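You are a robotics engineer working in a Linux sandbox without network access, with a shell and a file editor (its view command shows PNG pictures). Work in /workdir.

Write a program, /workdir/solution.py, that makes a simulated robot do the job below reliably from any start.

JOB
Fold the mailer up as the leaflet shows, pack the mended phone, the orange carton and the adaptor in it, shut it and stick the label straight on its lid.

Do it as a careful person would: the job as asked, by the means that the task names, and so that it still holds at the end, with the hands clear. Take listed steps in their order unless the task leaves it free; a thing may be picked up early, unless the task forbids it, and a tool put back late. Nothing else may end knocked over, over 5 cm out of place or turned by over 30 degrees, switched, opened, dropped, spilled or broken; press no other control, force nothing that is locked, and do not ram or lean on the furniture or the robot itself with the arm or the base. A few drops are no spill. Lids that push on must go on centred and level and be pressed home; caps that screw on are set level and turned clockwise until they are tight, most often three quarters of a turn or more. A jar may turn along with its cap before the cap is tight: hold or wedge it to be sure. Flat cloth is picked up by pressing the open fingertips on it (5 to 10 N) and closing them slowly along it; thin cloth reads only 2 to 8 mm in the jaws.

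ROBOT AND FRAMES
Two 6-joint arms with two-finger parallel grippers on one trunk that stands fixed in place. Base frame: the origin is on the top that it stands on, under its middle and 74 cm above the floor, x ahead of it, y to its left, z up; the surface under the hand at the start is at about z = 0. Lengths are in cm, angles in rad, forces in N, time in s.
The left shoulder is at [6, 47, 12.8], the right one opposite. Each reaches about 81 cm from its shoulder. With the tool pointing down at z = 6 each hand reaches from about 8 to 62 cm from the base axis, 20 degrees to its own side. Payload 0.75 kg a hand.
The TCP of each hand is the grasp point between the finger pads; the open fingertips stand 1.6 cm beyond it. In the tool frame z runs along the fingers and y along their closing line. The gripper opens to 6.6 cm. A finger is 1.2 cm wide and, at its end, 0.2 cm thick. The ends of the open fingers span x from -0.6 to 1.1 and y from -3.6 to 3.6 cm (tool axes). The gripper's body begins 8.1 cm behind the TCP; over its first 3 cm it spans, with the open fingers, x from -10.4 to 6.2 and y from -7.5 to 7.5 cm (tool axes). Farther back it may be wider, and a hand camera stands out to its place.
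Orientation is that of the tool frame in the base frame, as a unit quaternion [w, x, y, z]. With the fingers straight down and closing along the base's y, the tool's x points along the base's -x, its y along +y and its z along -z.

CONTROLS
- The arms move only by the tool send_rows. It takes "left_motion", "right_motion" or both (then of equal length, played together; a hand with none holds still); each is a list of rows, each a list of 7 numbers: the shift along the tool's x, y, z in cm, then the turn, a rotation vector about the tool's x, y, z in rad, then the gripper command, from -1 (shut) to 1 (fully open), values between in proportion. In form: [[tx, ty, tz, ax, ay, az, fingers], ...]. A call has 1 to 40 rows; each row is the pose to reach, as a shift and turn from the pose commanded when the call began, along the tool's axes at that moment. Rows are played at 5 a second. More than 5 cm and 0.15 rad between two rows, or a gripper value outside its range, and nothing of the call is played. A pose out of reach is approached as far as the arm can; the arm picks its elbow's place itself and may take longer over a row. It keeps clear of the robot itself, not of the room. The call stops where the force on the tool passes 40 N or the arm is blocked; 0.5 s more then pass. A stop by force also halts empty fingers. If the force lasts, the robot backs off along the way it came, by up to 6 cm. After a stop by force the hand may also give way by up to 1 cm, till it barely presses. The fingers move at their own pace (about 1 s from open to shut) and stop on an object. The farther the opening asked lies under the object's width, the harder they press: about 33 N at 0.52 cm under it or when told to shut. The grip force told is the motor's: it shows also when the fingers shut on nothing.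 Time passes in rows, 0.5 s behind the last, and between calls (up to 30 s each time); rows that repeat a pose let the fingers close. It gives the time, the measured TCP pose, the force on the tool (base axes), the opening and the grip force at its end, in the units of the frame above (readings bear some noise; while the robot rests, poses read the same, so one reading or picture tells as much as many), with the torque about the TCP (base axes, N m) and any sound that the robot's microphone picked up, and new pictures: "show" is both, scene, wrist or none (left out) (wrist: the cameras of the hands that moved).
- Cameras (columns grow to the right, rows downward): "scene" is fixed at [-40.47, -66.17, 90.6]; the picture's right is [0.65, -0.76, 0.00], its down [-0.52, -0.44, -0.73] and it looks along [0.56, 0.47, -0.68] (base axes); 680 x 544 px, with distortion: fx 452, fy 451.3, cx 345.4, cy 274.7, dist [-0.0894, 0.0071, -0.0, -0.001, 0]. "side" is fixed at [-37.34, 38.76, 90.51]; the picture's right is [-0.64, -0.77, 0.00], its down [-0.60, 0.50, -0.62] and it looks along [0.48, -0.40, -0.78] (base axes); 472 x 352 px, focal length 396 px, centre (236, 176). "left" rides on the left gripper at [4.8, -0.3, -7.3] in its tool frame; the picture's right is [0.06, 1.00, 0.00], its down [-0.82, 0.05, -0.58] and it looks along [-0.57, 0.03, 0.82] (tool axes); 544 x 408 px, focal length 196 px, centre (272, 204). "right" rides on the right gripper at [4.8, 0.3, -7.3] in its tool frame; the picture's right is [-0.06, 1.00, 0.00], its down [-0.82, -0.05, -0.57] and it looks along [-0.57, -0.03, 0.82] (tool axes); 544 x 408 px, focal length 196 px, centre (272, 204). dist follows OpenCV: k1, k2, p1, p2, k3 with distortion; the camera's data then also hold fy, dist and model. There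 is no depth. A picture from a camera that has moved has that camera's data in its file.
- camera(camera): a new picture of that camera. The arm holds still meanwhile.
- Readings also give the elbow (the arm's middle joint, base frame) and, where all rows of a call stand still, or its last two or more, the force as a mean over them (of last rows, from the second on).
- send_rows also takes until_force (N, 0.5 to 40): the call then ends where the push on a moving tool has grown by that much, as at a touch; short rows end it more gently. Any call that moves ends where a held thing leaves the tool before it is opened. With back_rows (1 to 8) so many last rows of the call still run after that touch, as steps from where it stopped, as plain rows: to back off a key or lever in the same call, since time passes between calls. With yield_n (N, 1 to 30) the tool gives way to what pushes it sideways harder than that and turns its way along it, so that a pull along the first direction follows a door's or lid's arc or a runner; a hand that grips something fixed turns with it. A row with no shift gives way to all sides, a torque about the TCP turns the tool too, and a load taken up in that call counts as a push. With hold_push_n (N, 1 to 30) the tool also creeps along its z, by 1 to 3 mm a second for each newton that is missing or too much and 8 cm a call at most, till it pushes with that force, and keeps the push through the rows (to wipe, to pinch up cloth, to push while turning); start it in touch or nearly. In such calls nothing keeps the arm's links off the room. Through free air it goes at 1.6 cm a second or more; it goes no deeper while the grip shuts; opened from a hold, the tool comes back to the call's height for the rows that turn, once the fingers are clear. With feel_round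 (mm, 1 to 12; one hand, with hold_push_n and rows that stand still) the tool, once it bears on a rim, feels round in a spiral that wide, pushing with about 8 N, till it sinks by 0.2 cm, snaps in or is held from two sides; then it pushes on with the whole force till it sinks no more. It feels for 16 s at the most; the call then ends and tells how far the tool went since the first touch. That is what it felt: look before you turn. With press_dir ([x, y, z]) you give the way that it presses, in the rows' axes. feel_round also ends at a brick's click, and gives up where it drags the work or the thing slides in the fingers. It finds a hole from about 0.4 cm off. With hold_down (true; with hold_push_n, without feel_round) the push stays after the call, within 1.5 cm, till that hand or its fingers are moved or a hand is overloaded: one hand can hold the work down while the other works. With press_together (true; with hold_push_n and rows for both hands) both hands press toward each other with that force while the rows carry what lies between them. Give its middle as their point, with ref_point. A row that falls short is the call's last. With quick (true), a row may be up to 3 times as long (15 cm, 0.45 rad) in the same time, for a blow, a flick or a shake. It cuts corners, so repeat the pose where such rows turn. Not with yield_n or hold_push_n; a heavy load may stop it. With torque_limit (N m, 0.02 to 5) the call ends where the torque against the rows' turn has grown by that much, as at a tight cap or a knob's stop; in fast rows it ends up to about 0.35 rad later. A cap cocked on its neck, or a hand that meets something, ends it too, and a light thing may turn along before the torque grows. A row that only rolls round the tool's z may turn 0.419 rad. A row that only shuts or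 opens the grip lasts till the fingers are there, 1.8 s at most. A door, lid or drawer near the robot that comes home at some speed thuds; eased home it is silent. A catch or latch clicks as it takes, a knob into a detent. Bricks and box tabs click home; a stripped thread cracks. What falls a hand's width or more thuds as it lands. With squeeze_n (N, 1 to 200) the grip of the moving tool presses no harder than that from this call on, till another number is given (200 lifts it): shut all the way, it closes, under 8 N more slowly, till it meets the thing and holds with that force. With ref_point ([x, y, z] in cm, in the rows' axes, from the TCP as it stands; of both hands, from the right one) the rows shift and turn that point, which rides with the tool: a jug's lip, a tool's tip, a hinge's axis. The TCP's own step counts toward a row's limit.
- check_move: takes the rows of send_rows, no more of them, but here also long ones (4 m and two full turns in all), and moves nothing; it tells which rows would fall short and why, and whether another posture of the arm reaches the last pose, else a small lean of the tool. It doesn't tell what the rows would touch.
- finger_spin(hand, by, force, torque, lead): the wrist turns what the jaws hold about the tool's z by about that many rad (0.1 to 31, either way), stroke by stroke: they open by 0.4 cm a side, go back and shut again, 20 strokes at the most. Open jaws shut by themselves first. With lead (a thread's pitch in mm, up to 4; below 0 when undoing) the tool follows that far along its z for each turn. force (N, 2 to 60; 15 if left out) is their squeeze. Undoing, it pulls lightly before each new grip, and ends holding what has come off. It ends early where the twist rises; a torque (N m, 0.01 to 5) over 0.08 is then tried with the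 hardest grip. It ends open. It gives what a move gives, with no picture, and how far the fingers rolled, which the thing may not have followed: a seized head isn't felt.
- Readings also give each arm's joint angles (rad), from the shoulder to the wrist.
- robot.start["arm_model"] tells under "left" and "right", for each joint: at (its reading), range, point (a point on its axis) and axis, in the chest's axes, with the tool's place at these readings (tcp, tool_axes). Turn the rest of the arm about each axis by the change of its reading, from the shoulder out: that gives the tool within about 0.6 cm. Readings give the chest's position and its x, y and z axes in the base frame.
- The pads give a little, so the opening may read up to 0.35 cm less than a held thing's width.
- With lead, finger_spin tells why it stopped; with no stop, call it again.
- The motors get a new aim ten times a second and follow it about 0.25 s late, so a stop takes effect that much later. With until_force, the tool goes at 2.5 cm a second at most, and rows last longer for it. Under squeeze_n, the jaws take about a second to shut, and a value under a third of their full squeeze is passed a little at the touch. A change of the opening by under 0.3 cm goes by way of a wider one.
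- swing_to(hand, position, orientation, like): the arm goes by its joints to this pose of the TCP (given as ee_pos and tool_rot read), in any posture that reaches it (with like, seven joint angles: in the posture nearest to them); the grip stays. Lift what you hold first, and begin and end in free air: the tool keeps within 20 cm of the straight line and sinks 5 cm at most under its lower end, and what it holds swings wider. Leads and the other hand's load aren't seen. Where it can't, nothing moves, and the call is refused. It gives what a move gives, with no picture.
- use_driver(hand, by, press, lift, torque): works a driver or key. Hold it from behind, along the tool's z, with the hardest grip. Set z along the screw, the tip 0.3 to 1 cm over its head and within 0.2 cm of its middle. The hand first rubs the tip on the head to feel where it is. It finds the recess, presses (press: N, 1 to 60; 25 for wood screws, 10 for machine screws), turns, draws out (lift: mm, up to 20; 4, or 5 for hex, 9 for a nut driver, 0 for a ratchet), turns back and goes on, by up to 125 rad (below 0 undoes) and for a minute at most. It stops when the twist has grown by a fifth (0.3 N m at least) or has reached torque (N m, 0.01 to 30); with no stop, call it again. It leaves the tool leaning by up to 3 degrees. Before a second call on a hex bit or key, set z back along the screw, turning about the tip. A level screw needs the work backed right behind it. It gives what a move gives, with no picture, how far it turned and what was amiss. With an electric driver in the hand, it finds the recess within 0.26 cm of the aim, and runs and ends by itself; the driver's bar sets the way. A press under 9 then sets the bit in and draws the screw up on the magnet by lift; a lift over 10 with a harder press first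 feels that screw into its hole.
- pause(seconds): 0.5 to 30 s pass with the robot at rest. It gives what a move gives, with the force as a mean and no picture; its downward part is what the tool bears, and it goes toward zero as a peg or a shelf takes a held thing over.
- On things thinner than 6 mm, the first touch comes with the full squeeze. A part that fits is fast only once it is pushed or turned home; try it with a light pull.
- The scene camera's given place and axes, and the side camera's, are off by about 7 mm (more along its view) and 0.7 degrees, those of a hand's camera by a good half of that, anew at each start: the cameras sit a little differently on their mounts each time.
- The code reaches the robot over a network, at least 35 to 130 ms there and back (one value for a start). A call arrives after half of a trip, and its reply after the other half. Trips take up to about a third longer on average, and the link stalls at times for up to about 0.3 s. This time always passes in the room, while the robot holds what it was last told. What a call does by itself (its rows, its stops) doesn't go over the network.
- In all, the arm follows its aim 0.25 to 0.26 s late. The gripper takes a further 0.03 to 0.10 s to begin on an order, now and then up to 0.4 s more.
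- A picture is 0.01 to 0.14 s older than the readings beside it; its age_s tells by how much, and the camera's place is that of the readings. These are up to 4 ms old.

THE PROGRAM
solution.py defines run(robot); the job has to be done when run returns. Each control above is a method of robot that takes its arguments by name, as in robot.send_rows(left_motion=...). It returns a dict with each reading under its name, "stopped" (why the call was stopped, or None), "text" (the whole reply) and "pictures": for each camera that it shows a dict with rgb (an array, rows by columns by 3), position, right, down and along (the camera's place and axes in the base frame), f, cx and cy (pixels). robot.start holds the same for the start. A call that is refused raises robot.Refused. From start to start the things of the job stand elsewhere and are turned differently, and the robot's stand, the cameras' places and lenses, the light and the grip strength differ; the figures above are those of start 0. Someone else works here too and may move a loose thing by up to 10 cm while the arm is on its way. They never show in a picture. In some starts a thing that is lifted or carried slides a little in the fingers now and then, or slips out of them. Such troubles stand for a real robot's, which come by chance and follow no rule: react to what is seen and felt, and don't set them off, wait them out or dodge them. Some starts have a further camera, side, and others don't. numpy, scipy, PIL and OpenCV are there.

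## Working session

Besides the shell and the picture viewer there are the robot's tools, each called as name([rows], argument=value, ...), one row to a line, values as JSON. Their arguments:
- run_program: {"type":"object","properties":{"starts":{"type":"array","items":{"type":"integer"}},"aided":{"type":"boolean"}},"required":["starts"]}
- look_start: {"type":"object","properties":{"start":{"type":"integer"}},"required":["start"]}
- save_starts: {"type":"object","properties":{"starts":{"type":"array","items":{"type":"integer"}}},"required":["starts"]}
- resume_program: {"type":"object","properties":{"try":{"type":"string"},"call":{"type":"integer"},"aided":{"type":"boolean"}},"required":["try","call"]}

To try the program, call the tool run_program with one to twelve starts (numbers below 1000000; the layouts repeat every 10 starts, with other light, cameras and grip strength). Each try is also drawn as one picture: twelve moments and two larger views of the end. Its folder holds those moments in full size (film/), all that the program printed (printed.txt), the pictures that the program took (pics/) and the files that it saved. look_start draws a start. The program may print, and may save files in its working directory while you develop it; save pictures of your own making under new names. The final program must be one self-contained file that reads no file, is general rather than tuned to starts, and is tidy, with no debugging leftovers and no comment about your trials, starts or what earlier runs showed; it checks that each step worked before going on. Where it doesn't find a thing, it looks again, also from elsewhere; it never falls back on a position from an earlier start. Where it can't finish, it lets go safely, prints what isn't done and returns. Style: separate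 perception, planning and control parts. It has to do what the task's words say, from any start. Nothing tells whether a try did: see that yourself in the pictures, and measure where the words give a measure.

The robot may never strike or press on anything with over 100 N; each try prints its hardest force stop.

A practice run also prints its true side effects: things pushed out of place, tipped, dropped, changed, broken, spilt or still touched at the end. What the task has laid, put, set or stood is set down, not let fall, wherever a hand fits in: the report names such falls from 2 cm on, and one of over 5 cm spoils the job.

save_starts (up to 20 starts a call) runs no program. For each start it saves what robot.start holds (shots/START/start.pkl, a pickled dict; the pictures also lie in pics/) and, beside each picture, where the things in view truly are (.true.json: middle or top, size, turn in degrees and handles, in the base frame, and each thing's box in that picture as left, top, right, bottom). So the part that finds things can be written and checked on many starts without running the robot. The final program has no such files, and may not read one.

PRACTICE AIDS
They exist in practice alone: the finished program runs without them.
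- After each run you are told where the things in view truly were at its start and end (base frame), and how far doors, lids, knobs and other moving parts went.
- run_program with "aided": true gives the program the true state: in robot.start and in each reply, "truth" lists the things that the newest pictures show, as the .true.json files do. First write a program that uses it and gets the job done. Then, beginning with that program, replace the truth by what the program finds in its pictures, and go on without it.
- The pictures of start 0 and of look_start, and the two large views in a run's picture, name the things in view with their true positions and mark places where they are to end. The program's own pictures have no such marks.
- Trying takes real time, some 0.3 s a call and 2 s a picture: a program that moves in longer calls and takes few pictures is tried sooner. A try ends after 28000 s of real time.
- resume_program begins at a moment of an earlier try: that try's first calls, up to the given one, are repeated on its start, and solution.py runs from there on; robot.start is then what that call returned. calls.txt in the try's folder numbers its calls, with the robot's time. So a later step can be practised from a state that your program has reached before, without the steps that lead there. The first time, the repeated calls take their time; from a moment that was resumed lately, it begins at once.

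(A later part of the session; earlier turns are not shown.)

```bash
cd /workdir; sed -n 420,730p src/50_job.py
```

```text
            ear, top = partial(hand.moves.behind_ear, wall, stroke), stroke[-1][0]
            if self.angle(name) > 0.55 * top - 10 and top < 150:
                continue
            self.travel(hand, ear(self.angle(name) - 20))
            self.go(hand, *map(ear, np.linspace(self.angle(name) - 20, top, 14)), speed=10)
            self.rig.wait(1.5)
            self.go(hand, *map(ear, np.linspace(top, 0.55 * top - 20, 7)), speed=12)
            self.draw_back(hand, 3)
            self.observe(**{name: 0.53 * top})

    def roll_side(self, hand):
        """Raises a side, curls its inner wall down over the ears, and presses its tabs in."""
        moves, s = hand.moves, hand.moves.suffix
        if not self.clicked and self.angle("backearR") > -56 and self.angle("inner" + s) > 30:
            self.prop_back_wall()
        self.hold_wall(self.other(hand))
        outer, inner = self.angle("outer" + s), self.angle("inner" + s)
        if outer > 80 and inner > 80:
            self.travel(hand, backed(moves.astride_side(*SIDE_PRESS, 3.6), 7))
        elif inner > 30:
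            self.travel(hand, backed(moves.regaining_side(outer), 6))
            self.lean_wall(89, 16)
            self.go(hand, *map(moves.regaining_side, np.linspace(outer, 90, 5)), speed=5)
            self.curl_side(hand, SIDE_DOWN[2:])
        else:
            if outer < 25:
                self.get_under_side(hand)
            else:
                self.travel(hand, moves.raising_side(outer - 15, *look_up(SIDE_UP, outer - 15)))
            self.raise_side(hand, [row for row in SIDE_UP if row[0] > outer - 15])
            self.curl_side(hand, SIDE_DOWN)
        self.press_tabs(hand)

    def get_under_side(self, hand):
        """The other hand lifts the front. A slide to the right meanwhile swings the propping ear out further."""
        moves, holder = hand.moves, self.other(hand)
        slide = vec(-0.5, -1.5, 0) * (not self.clicked)
        self.travel(hand, moves.under_side(26.5, 4))
        self.stay(holder, push=np.zeros(3), rows=1)
        grip = (self.mailer.pose.inv() @ holder.tip).shifted(slide)
        self.go(holder, (grip.shifted((0.4, 0, 3.2)), 0))
        self.mailer.pose = self.mailer.pose @ Pose(slide)
        self.go(hand, moves.under_side(26, 0.3), moves.under_side(24, 0.3))
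        self.go(holder, (grip.shifted(-slide), 0))
        self.stay(holder, push=-10 * EZ)
        self.observe()

    def raise_side(self, hand, rows):
        moves, s = hand.moves, hand.moves.suffix
        lean = 88 if self.clicked else 95
        self.lean_wall(lean)
        self.observe(front=min(lean, 92))
        self.go(hand, *[moves.raising_side(*row) for row in rows])
        self.go(hand, *[moves.curling_side(*row) for row in SIDE_OVER], speed=6)
        self.lean_wall(89, 16)
        self.observe(**{"front": 87, "outer" + s: 90, "top" + s: 47, "inner" + s: 11})

    def curl_side(self, hand, rows):
        moves, s = hand.moves, hand.moves.suffix
        self.go(hand, *[moves.curling_side(*row) for row in rows], moves.astride_side(-1.2, 2.5, 5, 3.6),
                moves.astride_side(*SIDE_PRESS, 3.6), speed=5)
        self.observe(**{"outer" + s: 90, "top" + s: 85, "inner" + s: 62})

    def press_tabs(self, hand):
        """A hard squeeze brings the inner wall's tabs over their slots, a light one keeps them there,
        and the gripper's body presses them in."""
        moves, s, clicks = hand.moves, hand.moves.suffix, self.rig.clicks
        self.go(hand, moves.astride_side(*SIDE_PRESS, 2.2), opened(moves.astride_side(*SIDE_PRESS, 0.9), 0), speed=3)
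        self.stay(hand, rows=3)
        self.stay(hand, gap=0.8)
        self.go(hand, raised((hand.goal, 0.8), -0.7), speed=3, frame=BASE_FRAME)
        hand.push_depth = 10
        for force in (12, 22):
            self.stay(hand, push=-force * EZ, rows=3)
        hand.push_depth = 0
        if self.rig.clicks > clicks:
            self.clicked.add(hand)
        self.stay(hand, 3, np.zeros(3))
        self.draw_back(hand, 9, 1)
        self.observe(**{"top" + s: 86, "inner" + s: 93})
        if hand in self.clicked and self.angle("outer" + s) > 80:
            self.mailer.lock(**{"outer" + s: 90, "top" + s: 86, "inner" + s: 93, "frontear" + s: 90, "backear" + s: 90})

    def fold_wing(self, hand):
        name, wing = "wing" + hand.moves.suffix, hand.moves.behind_wing
        self.hold_wall(self.other(hand))
        self.lean_wall(90)
        first = wing(self.angle(name) - 28, self.angle("lid") + self.angle("back") - 86)
        self.travel(hand, first)
        self.go(hand, *map(wing, np.arange(min(self.angle(name) - 20, 100), 115, 9)), speed=2.5)
        self.go(hand, *map(wing, np.linspace(120, 176, 7)), wing(176, -13), speed=6)
        self.rig.wait(1)
        self.go(hand, *[wing(angle, 0) for angle in np.linspace(176, 65, 7)], speed=12)
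        self.draw_back(hand, 3)
        self.observe(**{name: 97})

    def fold_tuck(self):
        hand, round_tuck = self.left, self.left.moves.round_tuck
        self.hold_wall(self.right)
        self.travel(hand, backed(round_tuck(self.angle("lid"), self.angle("tuck"), 4), 5))
        self.observe()
        lid, tuck = self.angle("lid") + self.angle("back") - 85, self.angle("tuck")
        self.go(hand, round_tuck(lid, tuck, 4))
        self.stay(hand, gap=0, rows=3)
        self.go(hand, *[round_tuck(*row) for row in np.linspace((lid, tuck), (-5, 114), 9)])
        self.go(hand, *[round_tuck(*row) for row in np.linspace((-5, 114), (-2, 62), 5)], round_tuck(-2, 62, 4),
                backed(round_tuck(-2, 62, 4), 5))
        self.observe(tuck=59)

    # -- packing --

    def pick(self, name):
        """Takes a thing from the table, after a last look from right above it."""
        hand = self.left
        if self.carried:
            return
        for _ in range(6):
            block = self.block(name)
            grasp = grasp_for(hand, block, self.room(hand, but=name))
            if grasp is None:
                self.nudge(name)
                continue
            self.travel(hand, (grasp.shifted(6 * EZ), FULL_OPENING), BASE_FRAME)
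            seen = locate_item(name, [self.rig.look(hand.name)], self.mailer, block)
            if seen is None:
                self.find_items([name])
                continue
            self.blocks[name] = seen
            grasp = grasp_for(hand, seen, self.room(hand, but=name))
            if grasp and np.linalg.norm(grasp.minus(hand.goal)[[0, 1, 5]] * (1, 1, 5)) < 1.5:
                break
        else:
            raise Failed(f"the hand finds no way to take the {name}")
        self.go(hand, (grasp.shifted(3.5 * EZ), FULL_OPENING), (grasp, FULL_OPENING), speed=6, frame=BASE_FRAME)
        self.stay(hand, gap=0, rows=3)
        if not self.has_grip_on(name):
            raise Failed(f"the {name} is not in the fingers, which closed to {hand.opening} cm")
        self.carried, block = name, self.blocks.pop(name)
        hand.load = Block(hand.tip.inv() @ block.pose, block.size).balls()
        self.go(hand, (grasp.shifted(4 * EZ), 0), frame=BASE_FRAME)

    def has_grip_on(self, name):
        return abs(self.left.opening - ITEMS[name][1] + 0.15) < 0.5

    def carry(self, waypoint, frame=None):
        self.travel(self.left, waypoint, frame)
        if not self.has_grip_on(self.carried):
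            raise Failed(f"the {self.carried} has slipped in the fingers")

    def nudge(self, name):
        """Pushes a thing out from where the hand cannot take it."""
        hand, block = self.left, self.blocks[name]
        out = unit((block.pose.p - hand.chain.points[0]) * [1, 1, 0])
        way = block.pose.R[:, 0] * np.sign(block.pose.R[:, 0] @ out)
        start = Pose((*(block.pose.p - way * (block.size[0] / 2 + 2.3))[:2], 0.5), turn(np.cross(EZ, out), 22) @ tool_axes(-EZ, -out))
        self.travel(hand, (start.shifted(9 * EZ), 0), BASE_FRAME)
        self.go(hand, (start, 0), (start.shifted(10 * way), 0), speed=6, frame=BASE_FRAME)
        self.go(hand, (start.shifted(9.5 * way), 0), (start.shifted(9 * way + 8 * EZ), 0), frame=BASE_FRAME)
        self.find_items([name])

    def release(self, gap):
        self.left.load, self.carried = NO_LOAD, None
        self.stay(self.left, gap=gap, rows=3)

    def set_down(self, spot):
        hand, name = self.left, self.carried
        tip = grasp_for(hand, spot, self.room(hand))
        self.carry((tip.shifted(4 * EZ), 0), BASE_FRAME)
        self.go(hand, (tip.shifted(0.8 * EZ), 0), frame=BASE_FRAME)
        self.go(hand, (tip.shifted(-0.1 * EZ), 0), speed=3, frame=BASE_FRAME)
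        self.release(FULL_OPENING)
        self.blocks[name] = spot
        self.draw_back(hand, 6)

    def pack(self, name):
        hand, way = self.left, partial(self.left.moves.packing, name)
        self.let_go_of_wall()
        if not self.packed:
            self.park(self.right)
        if name not in self.blocks and not self.carried:
            self.travel(hand, (way(0), 3))
            if self.see_packed(name):
                return
        self.pick(name)
        self.carry((way(0), 0))
        self.observe()
        self.go(hand, (way(1), 0), (way(2), 0), speed=6)
        self.go(hand, (way(3), 0), speed=3)
        gap = hand.opening + 0.65
        self.release(gap)
        self.go(hand, (way(3).shifted(2 * EZ), gap), speed=5)
        self.go(hand, (way(1), 3), (way(0), 3))
        self.see_packed(name)

    def see_packed(self, name):
        self.observe()
        if lies_in_box(name, self.views["left"], self.mailer):
            self.packed.add(name)
        return name in self.packed

    # -- shutting and labelling --

    def shut_lid(self):
        """The open fingers straddle the crease of lid and tuck flap, and lead the flap in behind the front wall."""
        hand, moves = self.left, self.left.moves
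        first = moves.astride_lid(180 - self.angle("back") - self.angle("lid"), self.angle("tuck"), *LID_DOWN[0][2:])
        self.travel(hand, opened(backed(first, 4), 6))
        self.observe()
        self.go(hand, first, speed=6)
        self.go(hand, *[moves.astride_lid(*row) for a, b in zip(LID_DOWN, LID_DOWN[1:]) for row in np.linspace(a, b, 4)[1:]], speed=6)
        self.go(hand, *[moves.on_lid(*row) for row in LID_HOME], speed=5)
        self.stay(hand, push=-12 * EZ, rows=3)
        self.lid_home = hand.tip.p[2] < LID_TOP + 0.9
        self.draw_back(hand, 8, 2)
        self.observe(back=90, lid=90, tuck=88)

    def take_label(self):
        """The front finger flips the label's overhanging end up, and the fingers pinch it."""
        hand = self.right
        at = partial(hand.moves.with_label, elevation=78)
        self.mailer.lock(back=91, lid=90, tuck=88, wingL=90, wingR=90, base=0)
        self.travel(hand, at(-5.2, 5, gap=FULL_OPENING), self.label)
        if not self.note_label(locate_label([self.rig.look(hand.name)], self.label)):
            self.find_label()
            raise Failed("the label is not where it was")
        if self.feeder_edge is None:
            self.feeder_edge = self.label @ vec(OVERHANG - LABEL[0] / 2, 0, 0)
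        overhang = (self.label.inv() @ self.feeder_edge)[0] + LABEL[0] / 2
        self.go(hand, at(-5.3, 3, gap=FULL_OPENING), at(-5.1, -1.15, gap=FULL_OPENING), speed=4, frame=self.label)
        for angle in range(0, 76, 15):
            x, z = -4.1 + overhang * (1 - cosd(angle)), overhang * sind(angle) - 1.15
            self.go(hand, *[at(x, z, gap=FULL_OPENING)] * 3, speed=2, frame=self.label)
        self.go(hand, *[at(x, z, gap=gap) for gap in (3, 1, 0, 0, 0)], speed=2, frame=self.label)
        self.go(hand, *[at(x, z) for x, z in ((-1.6, 3), (-1, 5), (1, 7), (2, 10), (2, 14))], speed=3, frame=self.label)
        if locate_label([self.rig.look(hand.name)], self.label) is None:
            hand.load, self.label_taken = ball_row((0, 0, 1), (0, 0, 6), 3, 4), True

    def lay_label(self):
        """Lays the far end on the lid first; the other hand dabs it down while this one lets go."""
        hand, helper = self.right, self.left
        self.park(helper)
        self.travel(hand, hand.moves.with_label(-1.6, LID_TOP + 8, 42))
        views = []
        for waypoint in helper.moves.over_held_label():
            self.travel(helper, waypoint)
            views.append(self.rig.look(helper.name))
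            held = len(views) > 1 and locate_held_label(views, hand.tip)
            if held:
                break
        else:
            raise Failed("the label is not to be seen in the fingers")
        self.observe()
        free, askew = held

        def at(angle, back=0.0, rise=0.0, gap=0):
            pose, _ = hand.moves.with_label(LID_MIDDLE + LABEL[0] / 2 - free * cosd(angle) - back,
                                            LID_TOP + max(free * sind(angle), 0.7) + rise, 42, gap)
            return pose @ askew.inv(), gap

        self.go(helper, helper.moves.dabbing(4, 2, 7))
        self.go(hand, at(42, rise=1), speed=3)
        hand.load, self.label_laid = NO_LOAD, True
        self.go(hand, *map(at, (42, 36, 25, 12, 5)), speed=3)
        self.dab(3, 0)
        out = LABEL[0] - free
        self.go(hand, at(5, gap=2), at(5, gap=2), at(5, out, gap=2), at(5, out + 1, 0.2, 2), at(5, out + 3.5, 1.3, 2), speed=3)
        self.go(hand, at(5, out + 3.5, 7, 2))
        self.park(hand)
        self.draw_back(helper, 0, 1.5)

    def press_label(self):
        self.travel(self.left, self.left.moves.dabbing(0, 0, 1.5))
        for u, v in ((0, 0), (-3.3, 2), (-3.3, -2), (0.5, -2), (3.8, -2), (3.8, 2), (0.5, 2)):
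            self.dab(u, v)
        self.draw_back(self.left, 8, 2)
        self.stay(self.left, gap=FULL_OPENING)
        self.observe()

    def label_sits(self):
        label = locate_stuck_label(list(self.views.values()), self.mailer.pose @ Pose((LID_MIDDLE, 0, LID_TOP)))
        return bool(label) and abs(label.yaw) < 8 and abs(label.p[0]) < 1.6 and abs(label.p[1]) < 3

    def dab(self, u, v):
        hand, moves = self.left, self.left.moves
        hand.push = np.zeros(3)
        self.go(hand, raised((self.mailer.pose.inv() @ hand.goal, 0), 1.2), moves.dabbing(u, v, 1.5))
        self.go(hand, moves.dabbing(u, v, 0.25), speed=3)
        self.stay(hand, push=-8 * EZ)


def run(robot):
    job = Job(robot)
    steps = job.steps()
    for number, step in enumerate(steps):
        try:
            job.attempt(*step)
        except Failed as trouble:
            print(f"Given up, as {trouble}. Not done: {'; '.join(title for title, *_ in steps[number:])}.")
            break
    else:
        print("The mailer is folded, packed, shut and labelled.")
    job.finish()
```

```bash
cd /workdir; cat src/30_planning.py src/35_moves.py
```

```text
# =============================================================================
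# Planning: what is in the way, and paths round it
# =============================================================================

def _finger_balls():
    """(x, y, z, radius) of balls that fill a shut finger, in the tip's frame."""
    rows = [(0, 0.15, -0.4, 0.45), (0, 0.3, -1.2, 0.6)]
    for depth, columns in ((2.2, 2), (3.4, 2), (4.8, 2), (6.4, 3), (8.3, 3)):
        inner, outer = 0.073 * depth, min(0.23 + 0.34 * depth, 2.6)
        radius = (outer - inner) / 2 + 0.2
        for x in np.linspace(-min(0.5 + 0.31 * depth, 2.6) + radius, 0.5 + 0.33 * min(depth, 6.4) - radius, columns):
            rows.append((x, (inner + outer) / 2, -depth, radius))
    return np.array(rows)


FINGER_BALLS = _finger_balls()
BODY_BALLS = np.array([(x, y, -11.2, 1.7) for x in (-0.9, 1.4) for y in np.linspace(-6.1, 6.1, 6)]
                      + [(3.5, 0, -9.9, 1.1), (5.2, 0, -9.7, 1.2)]
                      + [(0, 0, -depth, 3.4) for depth in (13.5, 16.5, 19.5, 22)]
                      + [(-5, 0, -14.3, 2.3), (-8.4, -0.6, -14, 2.4), (-8.4, 0.6, -14, 2.4)])
FINGERTIP_BALLS = 4


def hand_balls(tip, gap):
    """The gripper as balls; the first few are the fingers' ends."""
    finger = FINGER_BALLS + [0, gap / 2, 0, 0]
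    balls = np.vstack([np.stack([finger, finger * [1, -1, 1, 1]], 1).reshape(-1, 4), BODY_BALLS])
    return np.c_[tip @ balls[:, :3], balls[:, 3]]


def ball_row(start, end, radius, count):
    return np.c_[np.linspace(start, end, count), np.full(count, radius)]


NO_LOAD = np.zeros((0, 4))


def arm_balls(model, joints, gap, load=NO_LOAD):
    """The gripper, the forearm and a load (given in the tip's frame) as balls."""
    tcp, points, _ = model.chain.links(joints + model.values[:6])
    foot = model.foot(model.values)
    tip = foot @ tcp @ TIP
    return np.vstack([hand_balls(tip, gap), ball_row(foot @ points[4], foot @ points[2], 3.6, 9)[1:],
                      np.c_[tip @ load[:, :3], load[:, 3]]])


TRUNK_BALLS = np.vstack([ball_row((0, 0, 1), (0, 0, 6), 4.9, 3), ball_row((-1, 0, 10), (-14, 0, 50), 2.8, 16)]
                        + [[(6, 47 * s, 4, 11), (6, 47 * s, 12, 9)] for s in (1, -1)])
# The board behind the table, and the back corners, where the leaflet's stand and the tape are kept.
KEEP_OUT = {"board": Block.standing(69.5, 0, 0, (20, 200, 90)), "tape": Block.standing(55, 42, 0, (13, 30, 5)),
            "leaflet": Block(Pose((39, -50, 0), turn(EY, 30)) @ Pose((8, 0, 15)), (16, 51, 34))}


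class Room:
    """What a hand has to keep clear of: blocks, the mailer's panels, the robot and further balls."""

    def __init__(self, blocks, mailer=None, angles=None, balls=()):
        self.blocks, self.balls = {**KEEP_OUT, **blocks}, np.vstack([TRUNK_BALLS, *balls])
        self.panels = {name: (mailer @ pose).inv() for name, pose in panel_poses(angles).items()} if mailer else {}

    def gaps(self, balls):
        """For each obstacle, how far the nearest of these balls is from it."""
        centres, radii = balls[:, :3], balls[:, 3]
        found = {"table": (centres[:, 2] - radii).min(),
                 "robot": (cdist(centres, self.balls[:, :3]) - radii[:, None] - self.balls[:, 3]).min()}
        for name, block in self.blocks.items():
            found[name] = (block.distances(centres) - radii).min()
        for name, to_panel in self.panels.items():
            local = to_panel @ centres
            found[name] = (np.hypot(beside_panel(name, local), local[:, 2] - CARD / 2) - CARD / 2 - radii).min()
        return found

    def clearance(self, balls, but=()):
        return min(gap for name, gap in self.gaps(balls).items() if name not in but)


def joint_margin(chain, joints):
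    """How far the arm is from its joints' limits and from a straight wrist."""
    return min((joints - chain.limits[:, 0]).min(), (chain.limits[:, 1] - joints).min(), abs(joints[4]) - 0.12)


def posture(model, tip):
    """The joint angles for a tip pose with the wrist the usual way round, or None."""
    chain = model.chain
    waist = chain.home[0] + np.radians(heading(tip.p - chain.points[0]) - heading(chain.tcp.p - chain.points[0]))
    for roll in (0, 2, -2):
        joints = model.joints_for(tip, vec(waist, 0.1, 2.0, 0, 1.0, roll))
        joints[[3, 5]] = wrap(joints[[3, 5]], 2 * np.pi)
        if np.abs(model.tip(joints).minus(tip)).max() < 0.02 and joints[4] > 0:
            return joints if joint_margin(chain, joints) > 0.04 else None
    return None


JOINT_REACH = vec(45, 45, 35, 20, 22, 11)


def plan_route(model, start, goal, gap, room, load=NO_LOAD, margin=1.5):
    """Joint angles that lead from start to goal through free air, or None.

    Two trees grow towards each other. Near its ends the route may be as close
    to things as the ends are themselves.
    """
    def apart(a, b):
        return np.linalg.norm((a - b) * JOINT_REACH, axis=-1)

    ends = [(q, min(room.clearance(arm_balls(model, q, gap, load)) - 0.2, margin)) for q in (start, goal)]

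    def free(q):
        needed = min([margin] + [least + 0.1 * apart(q, end) for end, least in ends])
        return joint_margin(model.chain, q) > 0.03 and room.clearance(arm_balls(model, q, gap, load)) >= needed

    def advance(a, b, limit=np.inf):
        """The farthest free point on the way from a to b."""
        count, last = int(apart(a, b) / 1.2) + 1, a
        for k in range(1, count + 1):
            q = a + (b - a) * k / count
            if k * 1.2 > limit or not free(q):
                return last
            last = q
        return b

    def shorten(route):
        """Leaves out corners, and cuts across those that stay."""
        for cut in (0.5, 0.3, 0.2):
            k = 0
            while k < len(route) - 2:
                far = next((j for j in range(len(route) - 1, k + 1, -1) if advance(route[k], route[j]) is route[j]), k + 1)
                route = route[:k + 1] + route[far:]
                k += 1
            for k in range(len(route) - 2, 0, -1):
                a, b = (route[k] + (route[k + side] - route[k]) * cut for side in (-1, 1))
                if advance(a, b) is b:
                    route = route[:k] + [a, b] + route[k + 1:]
        return route[1:]

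    random = np.random.default_rng(0)
    trees = [[[start]], [[goal]]]
    for attempt in range(600):
        grown, other = trees[attempt % 2], trees[1 - attempt % 2]
        target = start if attempt == 0 else start + (goal - start) * random.random() + random.normal(
            0, 8 + attempt / 20, 6) / JOINT_REACH - [0, 0.1, 0.2, 0, 0, 0]
        branch = min(grown, key=lambda path: apart(path[-1], target))
        branch = branch + [advance(branch[-1], target, 15)]
        grown.append(branch)
        meeting = min(other, key=lambda path: apart(path[-1], branch[-1]))
        reached = advance(meeting[-1], branch[-1])
        if reached is branch[-1]:
            return shorten((branch + meeting[::-1])[::1 if attempt % 2 == 0 else -1])
        other.append(meeting + [reached])
    return None


# ---- the hands' paths, in the mailer's frame ----

def look_up(table, x):
    """The other columns of a table at a value of its first."""
    first, *others = np.array(table, float).T
    return [np.interp(x, first, column) for column in others]


def finger_at(point, axes, gap, towards):
    """The waypoint (tip pose, opening) that puts the finger on the side `towards` at a point."""
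    return Pose(point, axes) @ Pose((0, -np.sign(axes[:, 1] @ towards) * gap / 2, 0)), gap


def backed(waypoint, distance):
    return waypoint[0] @ Pose((0, 0, -distance)), waypoint[1]


def raised(waypoint, height):
    return waypoint[0].shifted(height * EZ), waypoint[1]


def opened(waypoint, gap):
    return waypoint[0], gap


SHUT_FINGER_EDGES = np.array([(x, s * y, -depth) for depth in np.arange(0, 8, 0.1) for s in (1, -1)
                              for x in (-0.5 - 0.31 * depth, 0.5 + 0.24 * depth)
                              for y in (0.073 * depth, 0.23 + 0.34 * depth)])


def stick_behind(angles, panels, u, v, axes):
    """The waypoint at which the shut fingers just touch the back of level panels, their tip behind a point."""
    pose = panel_poses(angles)[panels[0]]
    points = SHUT_FINGER_EDGES @ (pose.R.T @ axes).T + (u, v, 0)
    behind = np.any([beside_panel(name, points) == 0 for name in panels], axis=0)
    return Pose(pose @ vec(u, v, -points[behind, 2].max()), axes), 0


# A stance is (azimuth, tilt, camera): see Moves.stance.
# (back wall's angle, distance from its crease, v, azimuth, tilt)
BACK_WALL_UP = [(25, 13.9, 14, 90, 56), (38, 13.9, 13.8, 80, 62), (52, 13.5, 13.3, 65, 72), (70, 12, 12, 55, 72),
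                (85, 9, 8, 55, 62), (100, 6, 5, 55, 52), (115, 6, 4, 52, 48), (130, 6, 3, 50, 45),
                (145, 6, 3, 45, 42), (160, 6, 3, 45, 42), (170, 6, 3, 45, 42)]
BACK_WALL_RELEASE = [(150, 6, 4, 50, 45), (130, 6, 4, 50, 45), (110, 6, 4, 50, 45), (90, 6, 4, 50, 45), (65, 6, 6, 60, 62)]
# Strokes of (ear's angle, stance). The lid is in the way of a back ear, so that takes two.
EAR_STROKES = {"front": [[(-15, 150, 25, -60), (15, 140, 22, -60), (45, 120, 22, -30), (75, 100, 22, 0),
                          (105, 100, 22, 0), (135, 80, 20, 0), (170, 60, 22, 0)]],
               "back": [[(-15, 65, 52, 120), (20, 72, 52, 125), (105, 80, 52, 150)],
                        [(35, 165, 40, 10), (90, 165, 33, 0), (170, 168, 33, 0)]]}
# (outer wall's angle, angle of the two further creases, distance from the base, tilt, camera)
SIDE_UP = [(10, 0, 13.7, 30, 30), (25, 4, 13.2, 30, 30), (45, 6, 12.8, 32, 30), (60, 8, 12.6, 35, 30),
           (75, 10, 12.5, 35, 30), (90, 12, 12.5, 35, 25)]
# (inner wall's angle to the base, distance from its crease, tilt, camera, opening, outer (1) or inner (-1) finger)
SIDE_OVER = [(125, 4.6, 35, 20, 4, 1), (140, 4.5, 37, 18, 4, 1), (148, 4.5, 38, 18, 2, 1), (151, 4.4, 34, 18, 0, 1),
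             (152, 4.3, 24, 15, 0, -1), (153, 4.2, 23, 15, 3, -1), (154, 4, 24, 15, 6.6, -1)]
SIDE_DOWN = [(161, 4, 31, 15, 6.3, -1), (170, 4, 32, 15, 5.9, -1), (190, 4, 28, 12, 5.7, -1),
             (210, 4, 20, 8, 4.9, -1), (230, 4.2, 12, 4, 3.8, -1)]
SIDE_PRESS = (3, 3.2, 42)  # u, z, lean
# (wing's angle, lid's angle, u and v in the flat blank, stance)
WING_STROKE = [(-15, 8, 17.6, 13.8, 45, 50, 170), (15, 10, 17.6, 13.8, 50, 50, 170), (45, 16, 17.8, 13.9, 65, 35, 155),
               (75, 18, 18, 13.9, 85, 27, 150), (105, 12, 18.3, 13.8, 120, 27, 125), (135, 0, 18.3, 13.8, 140, 27, 120),
               (155, -8, 18.3, 13.8, 150, 35, 120), (176, -8, 18.3, 13.8, 165, 45, 120)]
# For each thing its v in the box, and the way (u, z, lean) of the middle of its underside.
WAYS_IN = {"phone": (1.5, [(-1.3, 9, 22), (0.3, 5.5, 19), (3.1, 2.2, 18), (3.4, 1.15, 18)]),
           "carton": (4, [(-1.5, 9, 22), (-1.1, 5.5, 10), (-1.5, 2.8, -2), (-1.9, 0.8, -4)]),
           "adaptor": (-4, [(-1.5, 9, 22), (-1.1, 5.5, 10), (-1.3, 2.8, -2), (-1.6, 0.5, -4)])}
GRASP_HEIGHT = 0.5
# (lid's angle from shut, tuck flap's angle, the fingers' distances from their crease on lid and flap, tilt)
LID_DOWN = [(99, 59, 1.5, 4.2, 40), (92, 88, 2, 4.3, 40), (70, 100, 3, 4.3, 35), (45, 110, 4, 4.2, 25),
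            (33, 110, 4, 4, 20), (22, 100, 4, 3.3, 15)]
# (lid's angle from shut, distance from the flap's crease, lean, tilt)
LID_HOME = [(15, 3.5, 15, 10), (8, 3, 8, 5), (0, 3, 0, 0)]
LID_TOP, LID_MIDDLE = 7.15, 0.2


class Moves:
    """Waypoints for one hand. The figures are the left hand's; for the right hand they are mirrored."""

    def __init__(self, side):
        self.side, self.suffix = side, "L" if side > 0 else "R"
        self.mirror, self.outward = vec(1, side, 1), side * EY

    def stance(self, azimuth, tilt, camera):
        """Tool axes: the hand leans by tilt towards azimuth, and its camera looks from the heading `camera`."""
        body = vec(cosd(azimuth) * sind(tilt), sind(azimuth) * sind(tilt), cosd(tilt))
        return tool_axes(-self.mirror * body, self.mirror * vec(cosd(camera), sind(camera), 0))

    def at(self, u, v, z, stance, gap=0):
        return Pose(self.mirror * (u, v, z), self.stance(*stance)), gap

    def parked(self):
        """In the base frame."""
        return self.at(26, 30, 27, (0, 0, 135), FULL_OPENING)

    def over_blank(self):
        """Varied poses from which the hand's camera sees the blank, in base axes from its middle."""
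        return [self.at(4, 4, 20, (0, 0, 180), FULL_OPENING), self.at(4, 12, 12, (160, 30, 117), FULL_OPENING),
                self.at(12, 4, 15, (0, 0, 59), FULL_OPENING), self.at(6, 12, 11, (29, 32, 31), FULL_OPENING),
                self.at(8, -4, 13, (90, 31, 180), FULL_OPENING)]

    def lookouts(self):
        """Poses, in the base frame, from which the hand's camera looks down on its side of the table."""
        return [self.at(x, y, 22, (azimuth, 25, azimuth + 180), FULL_OPENING)
                for x, y, azimuth in ((22, 29, -50), (27, 42, -15), (10, 22, -80), (30, 15, -50))]

    def in_notch(self, slack=0.0, z=0.0, lean=0):
        """Shut fingers in the notch between a back ear and a wing. Leaning to the front, they reach farther."""
        return Pose(self.mirror * (13.8 + slack / 4, 12.3 + slack, z), turn(EY, -lean) @ self.stance(90, -7, 0)), 0

    # -- holding --

    def on_back_wall(self):
        return self.at(8.9, -3.5, CARD, (85, 35, 170))

    def on_base(self):
        return self.at(0, -2, CARD, (70, 35, 136))

    def on_base_from_front(self):
        return self.at(-3.3, 4, CARD, (165, 42, 0), 5)

    def on_base_at_back(self):
        return self.at(3, -1, CARD, (100, 30, 0))

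    def round_front_wall(self, angle, height=5.3, gap=0):
        pose, _ = self.at(-HALF_DEPTH, 6, CARD / 2 + height, (90, 25, 90))
        return hinge(vec(-HALF_DEPTH, 0, CARD / 2), EY, angle - 90) @ pose, gap

    # -- front and back wall --

    def before_edge(self, distance, z, base_angle=0):
        """One finger before the blank's front edge, which is tipped up about the back crease."""
        edge = hinge(vec(HALF_DEPTH, 0, 0), EY, base_angle) @ (self.mirror * (-13.25, 6, 0))
        return finger_at(edge + (-distance, 0, z), self.stance(180, 8, 90), 5, -EX)

    def at_front(self, u, z):
        axes = turn(EY, -35) @ self.stance(90, 25, 90)
        return finger_at(self.mirror * (u, 7, z), axes, 3, -EX)

    def behind_front_wall(self, angle):
        u, _, z = panel_poses({"front": angle})["front"] @ vec(-HALF_DEPTH - 5.5, 0, -0.05)
        return self.at_front(u, z)

    def under_wing(self, outside=0.0, z=0.8):
        return self.at(19.8, 14 + outside, z, (90, 52, 90))

    def behind_back_wall(self, angle, distance, v, azimuth, tilt):
        panels = ["back", "backear" + self.suffix, "lid", "wing" + self.suffix]
        return stick_behind({"back": angle}, panels, HALF_DEPTH + distance, self.side * v,
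                            self.stance(azimuth, tilt, azimuth))

    # -- ears --

    def round_back_ear(self, wall_angle, ear_angle, gap=0):
        name = "backear" + self.suffix
        pose, _ = self.at(HALF_DEPTH, 13.6, CARD / 2 + 3.8, (90, 40, 90))
        on_ear = panel_poses({"back": 90})["back"].inv() @ pose
        return panel_poses({"back": wall_angle, name: ear_angle})[name] @ on_ear, gap

    def behind_ear(self, wall, stroke, angle, wall_angle=86):
        name = wall + "ear" + self.suffix
        return stick_behind({wall: wall_angle, name: angle}, [name], 9.15 if wall == "back" else -9.15,
                            self.side * 14.3, self.stance(*look_up(stroke, angle)))

    # -- side walls --

    def on_inner_wall(self, outer, top, inner, distance):
        names = [name + self.suffix for name in ("outer", "top", "inner")]
        return panel_poses(dict(zip(names, (outer, top, inner))))[names[2]] @ (self.mirror * (-1.2, 18.1 + distance, -0.05))

    def under_side(self, v, z):
        return finger_at(self.mirror * (-1.2, v, z), self.stance(90, 30, 30), 4, self.outward)

    def raising_side(self, outer, bend, distance, tilt, camera):
        axes = turn(EY, -5 * outer / 90) @ self.stance(90, tilt, camera)
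        return finger_at(self.on_inner_wall(outer, bend, bend, distance - 7.8), axes, 4, self.outward)

    def curling_side(self, angle, distance, tilt, camera, gap, finger):
        top = min(angle - 102, 92)
        axes = turn(EY, -5) @ self.stance(90, tilt, camera)
        return finger_at(self.on_inner_wall(90, top, angle - 90 - top, distance), axes, gap, finger * self.outward)

    def regaining_side(self, outer):
        """The open fingers round a curled side that has sprung back to this angle."""
        pose, gap = self.curling_side(185, 4, 29, 12, FULL_OPENING, -1)
        return pose.shifted(self.mirror * (0, 4 * cosd(outer), 4 * sind(outer) - 4)), gap

    def astride_side(self, u, z, lean, gap):
        """A finger on either side of the double wall. Leaning far forward brings the gripper's body down on its ridge."""
        return finger_at(self.mirror * (u, 10.5, z), turn(EY, -lean) @ self.stance(90, 0, 0), gap, self.outward)

    # -- wings, tuck flap and lid --

    def behind_wing(self, angle, lid_angle=None):
        name = "wing" + self.suffix
        usual, u, v, *stance = look_up(WING_STROKE, angle)
        angles = {"back": 86, "lid": usual if lid_angle is None else lid_angle, name: angle}
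        return stick_behind(angles, [name], u, self.side * v, self.stance(*stance))

    def round_tuck(self, lid_angle, tuck_angle, gap=0):
        axes = tool_axes(-EX * cosd(30) - self.outward * sind(30), self.outward)
        return panel_poses({"back": 85, "lid": lid_angle, "tuck": tuck_angle})["tuck"] @ Pose(
            self.mirror * (28.8, 2, CARD / 2), axes), gap

    def astride_lid(self, ajar, tuck_angle, on_lid, on_tuck, tilt):
        """One finger behind the lid and one behind the tuck flap."""
        poses = panel_poses({"back": 86, "lid": 94 - ajar, "tuck": tuck_angle})
        a, b = poses["lid"] @ vec(25.2 - on_lid, 0, 0), poses["tuck"] @ vec(25.2 + on_tuck, 0, 0)
        down = np.cross(EY, unit(a - b))
        down *= -np.sign(down[2])
        return Pose((a + b) / 2, tool_axes(down * cosd(tilt) - self.outward * sind(tilt), self.outward)), np.linalg.norm(a - b)

    def on_lid(self, ajar, distance, lean, tilt):
        point = panel_poses({"back": 87, "lid": 93 - ajar})["lid"] @ vec(25.2 - distance, 0, -CARD / 2)
        return finger_at(point, turn(EY, -lean) @ self.stance(90, tilt, 90), FULL_OPENING, EX)

    # -- packing and labelling --

    def packing(self, name, stage):
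        """The tip's pose on the way into the box, for a thing that is held as planned."""
        v, way = WAYS_IN[name]
        u, z, lean = way[stage]
        return Pose(self.mirror * (u, v, z), turn(EY, -lean)) @ Pose((0, 0, GRASP_HEIGHT), self.stance(0, 0, 90))

    def with_label(self, x, z, elevation, gap=0):
        """The fingers point along x and down; the rear or lower one is at (x, z)."""
        axes = tool_axes(vec(cosd(elevation), 0, -sind(elevation)), self.outward)
        return finger_at(vec(x, 0, z), axes, gap, -EX)

    def over_held_label(self):
        return [self.at(10, 2, LID_TOP + 7, (0, 0, 15), FULL_OPENING)] + [
            self.dabbing(u, v, height, FULL_OPENING) for u, v, height in ((4, 2.5, 7), (6, 6, 9), (2, 7, 11))]

    def dabbing(self, u, v=0.0, height=0.0, gap=0):
        return self.at(u, v, LID_TOP + height, (60, 30, 150), gap)


# ---- where the mailer is worked on ----

WALLS_UP = {"front": 87, "back": 85}
LEFT_ROLLED = {**WALLS_UP, "outerL": 90, "topL": 85, "innerL": 95, "frontearL": 90, "backearL": 90}
TRAY = {**LEFT_ROLLED, "outerR": 90, "topR": 85, "innerR": 95, "frontearR": 90, "backearR": 90}


def side_keys(moves):
    """The waypoints of the work on one side that need the most room."""
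    return ([moves.behind_ear(wall, stroke, angle) for wall, strokes in EAR_STROKES.items() for stroke in strokes
             for angle in (stroke[0][0], stroke[-1][0])]
            + [moves.under_side(26.5, 0.3), moves.curling_side(*SIDE_OVER[0]), moves.astride_side(*SIDE_PRESS, 3.6)]
            + [moves.raising_side(*row) for row in SIDE_UP[1:5:2]] + [moves.round_front_wall(87, 9, 3)])


def work_phases():
    """For each phase: the mailer's usual place, its shape, and each hand's key waypoints."""
    left, right = Moves(1), Moves(-1)
    walls = {"left": [left.in_notch(), left.on_back_wall(), left.on_base(), left.on_base_at_back(), left.under_wing(3)]
             + [left.behind_back_wall(*row) for row in BACK_WALL_UP[::3]] + side_keys(left),
             "right": [right.in_notch(), right.before_edge(1.5, 0), right.at_front(-15.5, 0.5), right.behind_front_wall(165),
                       right.on_base_from_front(), right.round_front_wall(87, 9, 3)]
             + [right.round_back_ear(90, angle, 3) for angle in (0, -50, -102)]}
    second_side = {"left": [left.round_front_wall(87, 9, 3)] + [left.round_tuck(-5, angle) for angle in (0, 116)],
                   "right": side_keys(right)}
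    for hand, moves in (("left", left), ("right", right)):
        second_side[hand] += [moves.behind_wing(angle) for angle in (-25, 75, 176)]
    packing = {"left": [(left.packing(name, stage), 6) for name in ITEMS for stage in (0, -1)]
               + [backed(left.astride_lid(*LID_DOWN[0]), 4), left.astride_lid(*LID_DOWN[1]), left.dabbing(3)],
               "right": [right.with_label(-2, LID_TOP + 8, 42), right.with_label(-8, LID_TOP + 2, 42, 2)]}
    return {"walls": (flat_pose(25, -2, 0), {}, walls),
            "second side": (flat_pose(23, 5, 0), LEFT_ROLLED, second_side),
            "packing": (flat_pose(28, 2, 0), TRAY, packing)}


def swept_balls(place, angles, keys):
    """The room that the mailer and the grippers take up in a phase."""
    edges = place @ folded_edges(angles)
    return np.vstack([np.c_[edges, np.full(len(edges), 0.3)]]
                     + [hand_balls(place @ pose, gap) for waypoints in keys.values() for pose, gap in waypoints])


def choose_place(hands, phase, room):
    """The place nearest to a phase's usual one at which everything has room and is within reach."""
    usual, angles, keys = phase
    balls = swept_balls(Pose(), angles, keys)
    steps = sorted(product(range(-6, 5), range(-8, 13), range(-20, 21, 5)), key=lambda d: d[0] ** 2 + d[1] ** 2 / 2 + d[2] ** 2 / 2)
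    for from_things, from_robot in ((1.2, 2.6), (0.8, 2), (0.4, 1.2), (0.4, 0.4)):
        for x, y, yaw in steps:
            place = flat_pose(*usual.p[:2] + (x, y), usual.yaw + yaw)
            gaps = room.gaps(np.c_[place @ balls[:, :3], balls[:, 3]])
            if gaps["robot"] > from_robot and min(gaps[name] for name in room.blocks) > from_things and all(
                    within_reach(hands[name], place @ pose, gap, room) for name in keys for pose, gap in keys[name]):
                return place
    raise Failed("there is no room to work on the mailer")


def within_reach(hand, tip, gap, room):
    joints = posture(hand.model, tip)
    return (joints is not None and joint_margin(hand.model.chain, joints) > 0.1
            and room.clearance(arm_balls(hand.model, joints, gap), but=["table"]) > 0.3)


def slide_route(start, goal, angles, room):
    """Poses by which the mailer slides over the table past what stands on it."""
    edges = folded_edges(angles)
    balls = np.c_[edges, np.full(len(edges), 0.3)]

    def poses(*corners):
        legs = [(a, b.minus(a)) for a, b in zip(corners, corners[1:])]
        return [a.nudged(d * share) for a, d in legs
                for share in np.linspace(0, 1, int(np.linalg.norm(d * [1, 1, 1, 30, 30, 30])) + 2)[1:]]

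    def cost(route):
        gaps = [room.gaps(np.c_[pose @ edges, balls[:, 3]]) for pose in route]
        crowding = [max(1.5 - gap[name], 0) ** 2 * (0.2 if name in KEEP_OUT else 1) for gap in gaps for name in room.blocks]
        return len(route) + 10 * sum(crowding)

    ways = product(*[(a, (a + b) / 2, b) for a, b in zip((*start.p[:2], start.yaw), (*goal.p[:2], goal.yaw))])
    return min((poses(start, flat_pose(*way), goal) for way in ways), key=cost)


def free_spot(hand, name, taken, room):
    """A place to set a thing aside: clear of the balls `taken`, and easy to pick from again."""
    size, shoulder = ITEMS[name], hand.model.chain.points[0]
    for x, y in sorted(product(range(4, 46, 2), range(20, 58, 2)), key=lambda p: (p[0] - 30) ** 2 + (p[1] - 34) ** 2):
        block = Block.standing(x, y, heading(vec(x, y, 0) - shoulder), size)
        if ((block.distances(taken[:, :3]) - taken[:, 3]).min() > 2.5 and room.clearance(block.balls(), but=["table"]) > 3
                and grasp_for(hand, block, room, 1.5)):
            return block
    raise Failed(f"there is no free spot for the {name}")


def grasp_for(hand, block, room, needed=0.0):
    """The best tip pose to take a thing across its width from above, or None."""
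    options = []
    for sign in (1, -1):
        tip = Pose((*block.pose.p[:2], block.pose.p[2] - block.size[2] / 2 + GRASP_HEIGHT), tool_axes(-EZ, sign * block.pose.R[:, 0]))
        joints = posture(hand.model, tip)
        if joints is not None and posture(hand.model, tip.shifted(6 * EZ)) is not None:
            clearance = room.clearance(arm_balls(hand.model, joints, FULL_OPENING), but=["table"])
            if clearance > needed:
                options.append((min(clearance, 2) + joint_margin(hand.model.chain, joints) - abs(joints[5]) / 4, tip))
    return max(options, key=lambda option: option[0])[1] if options else None
```

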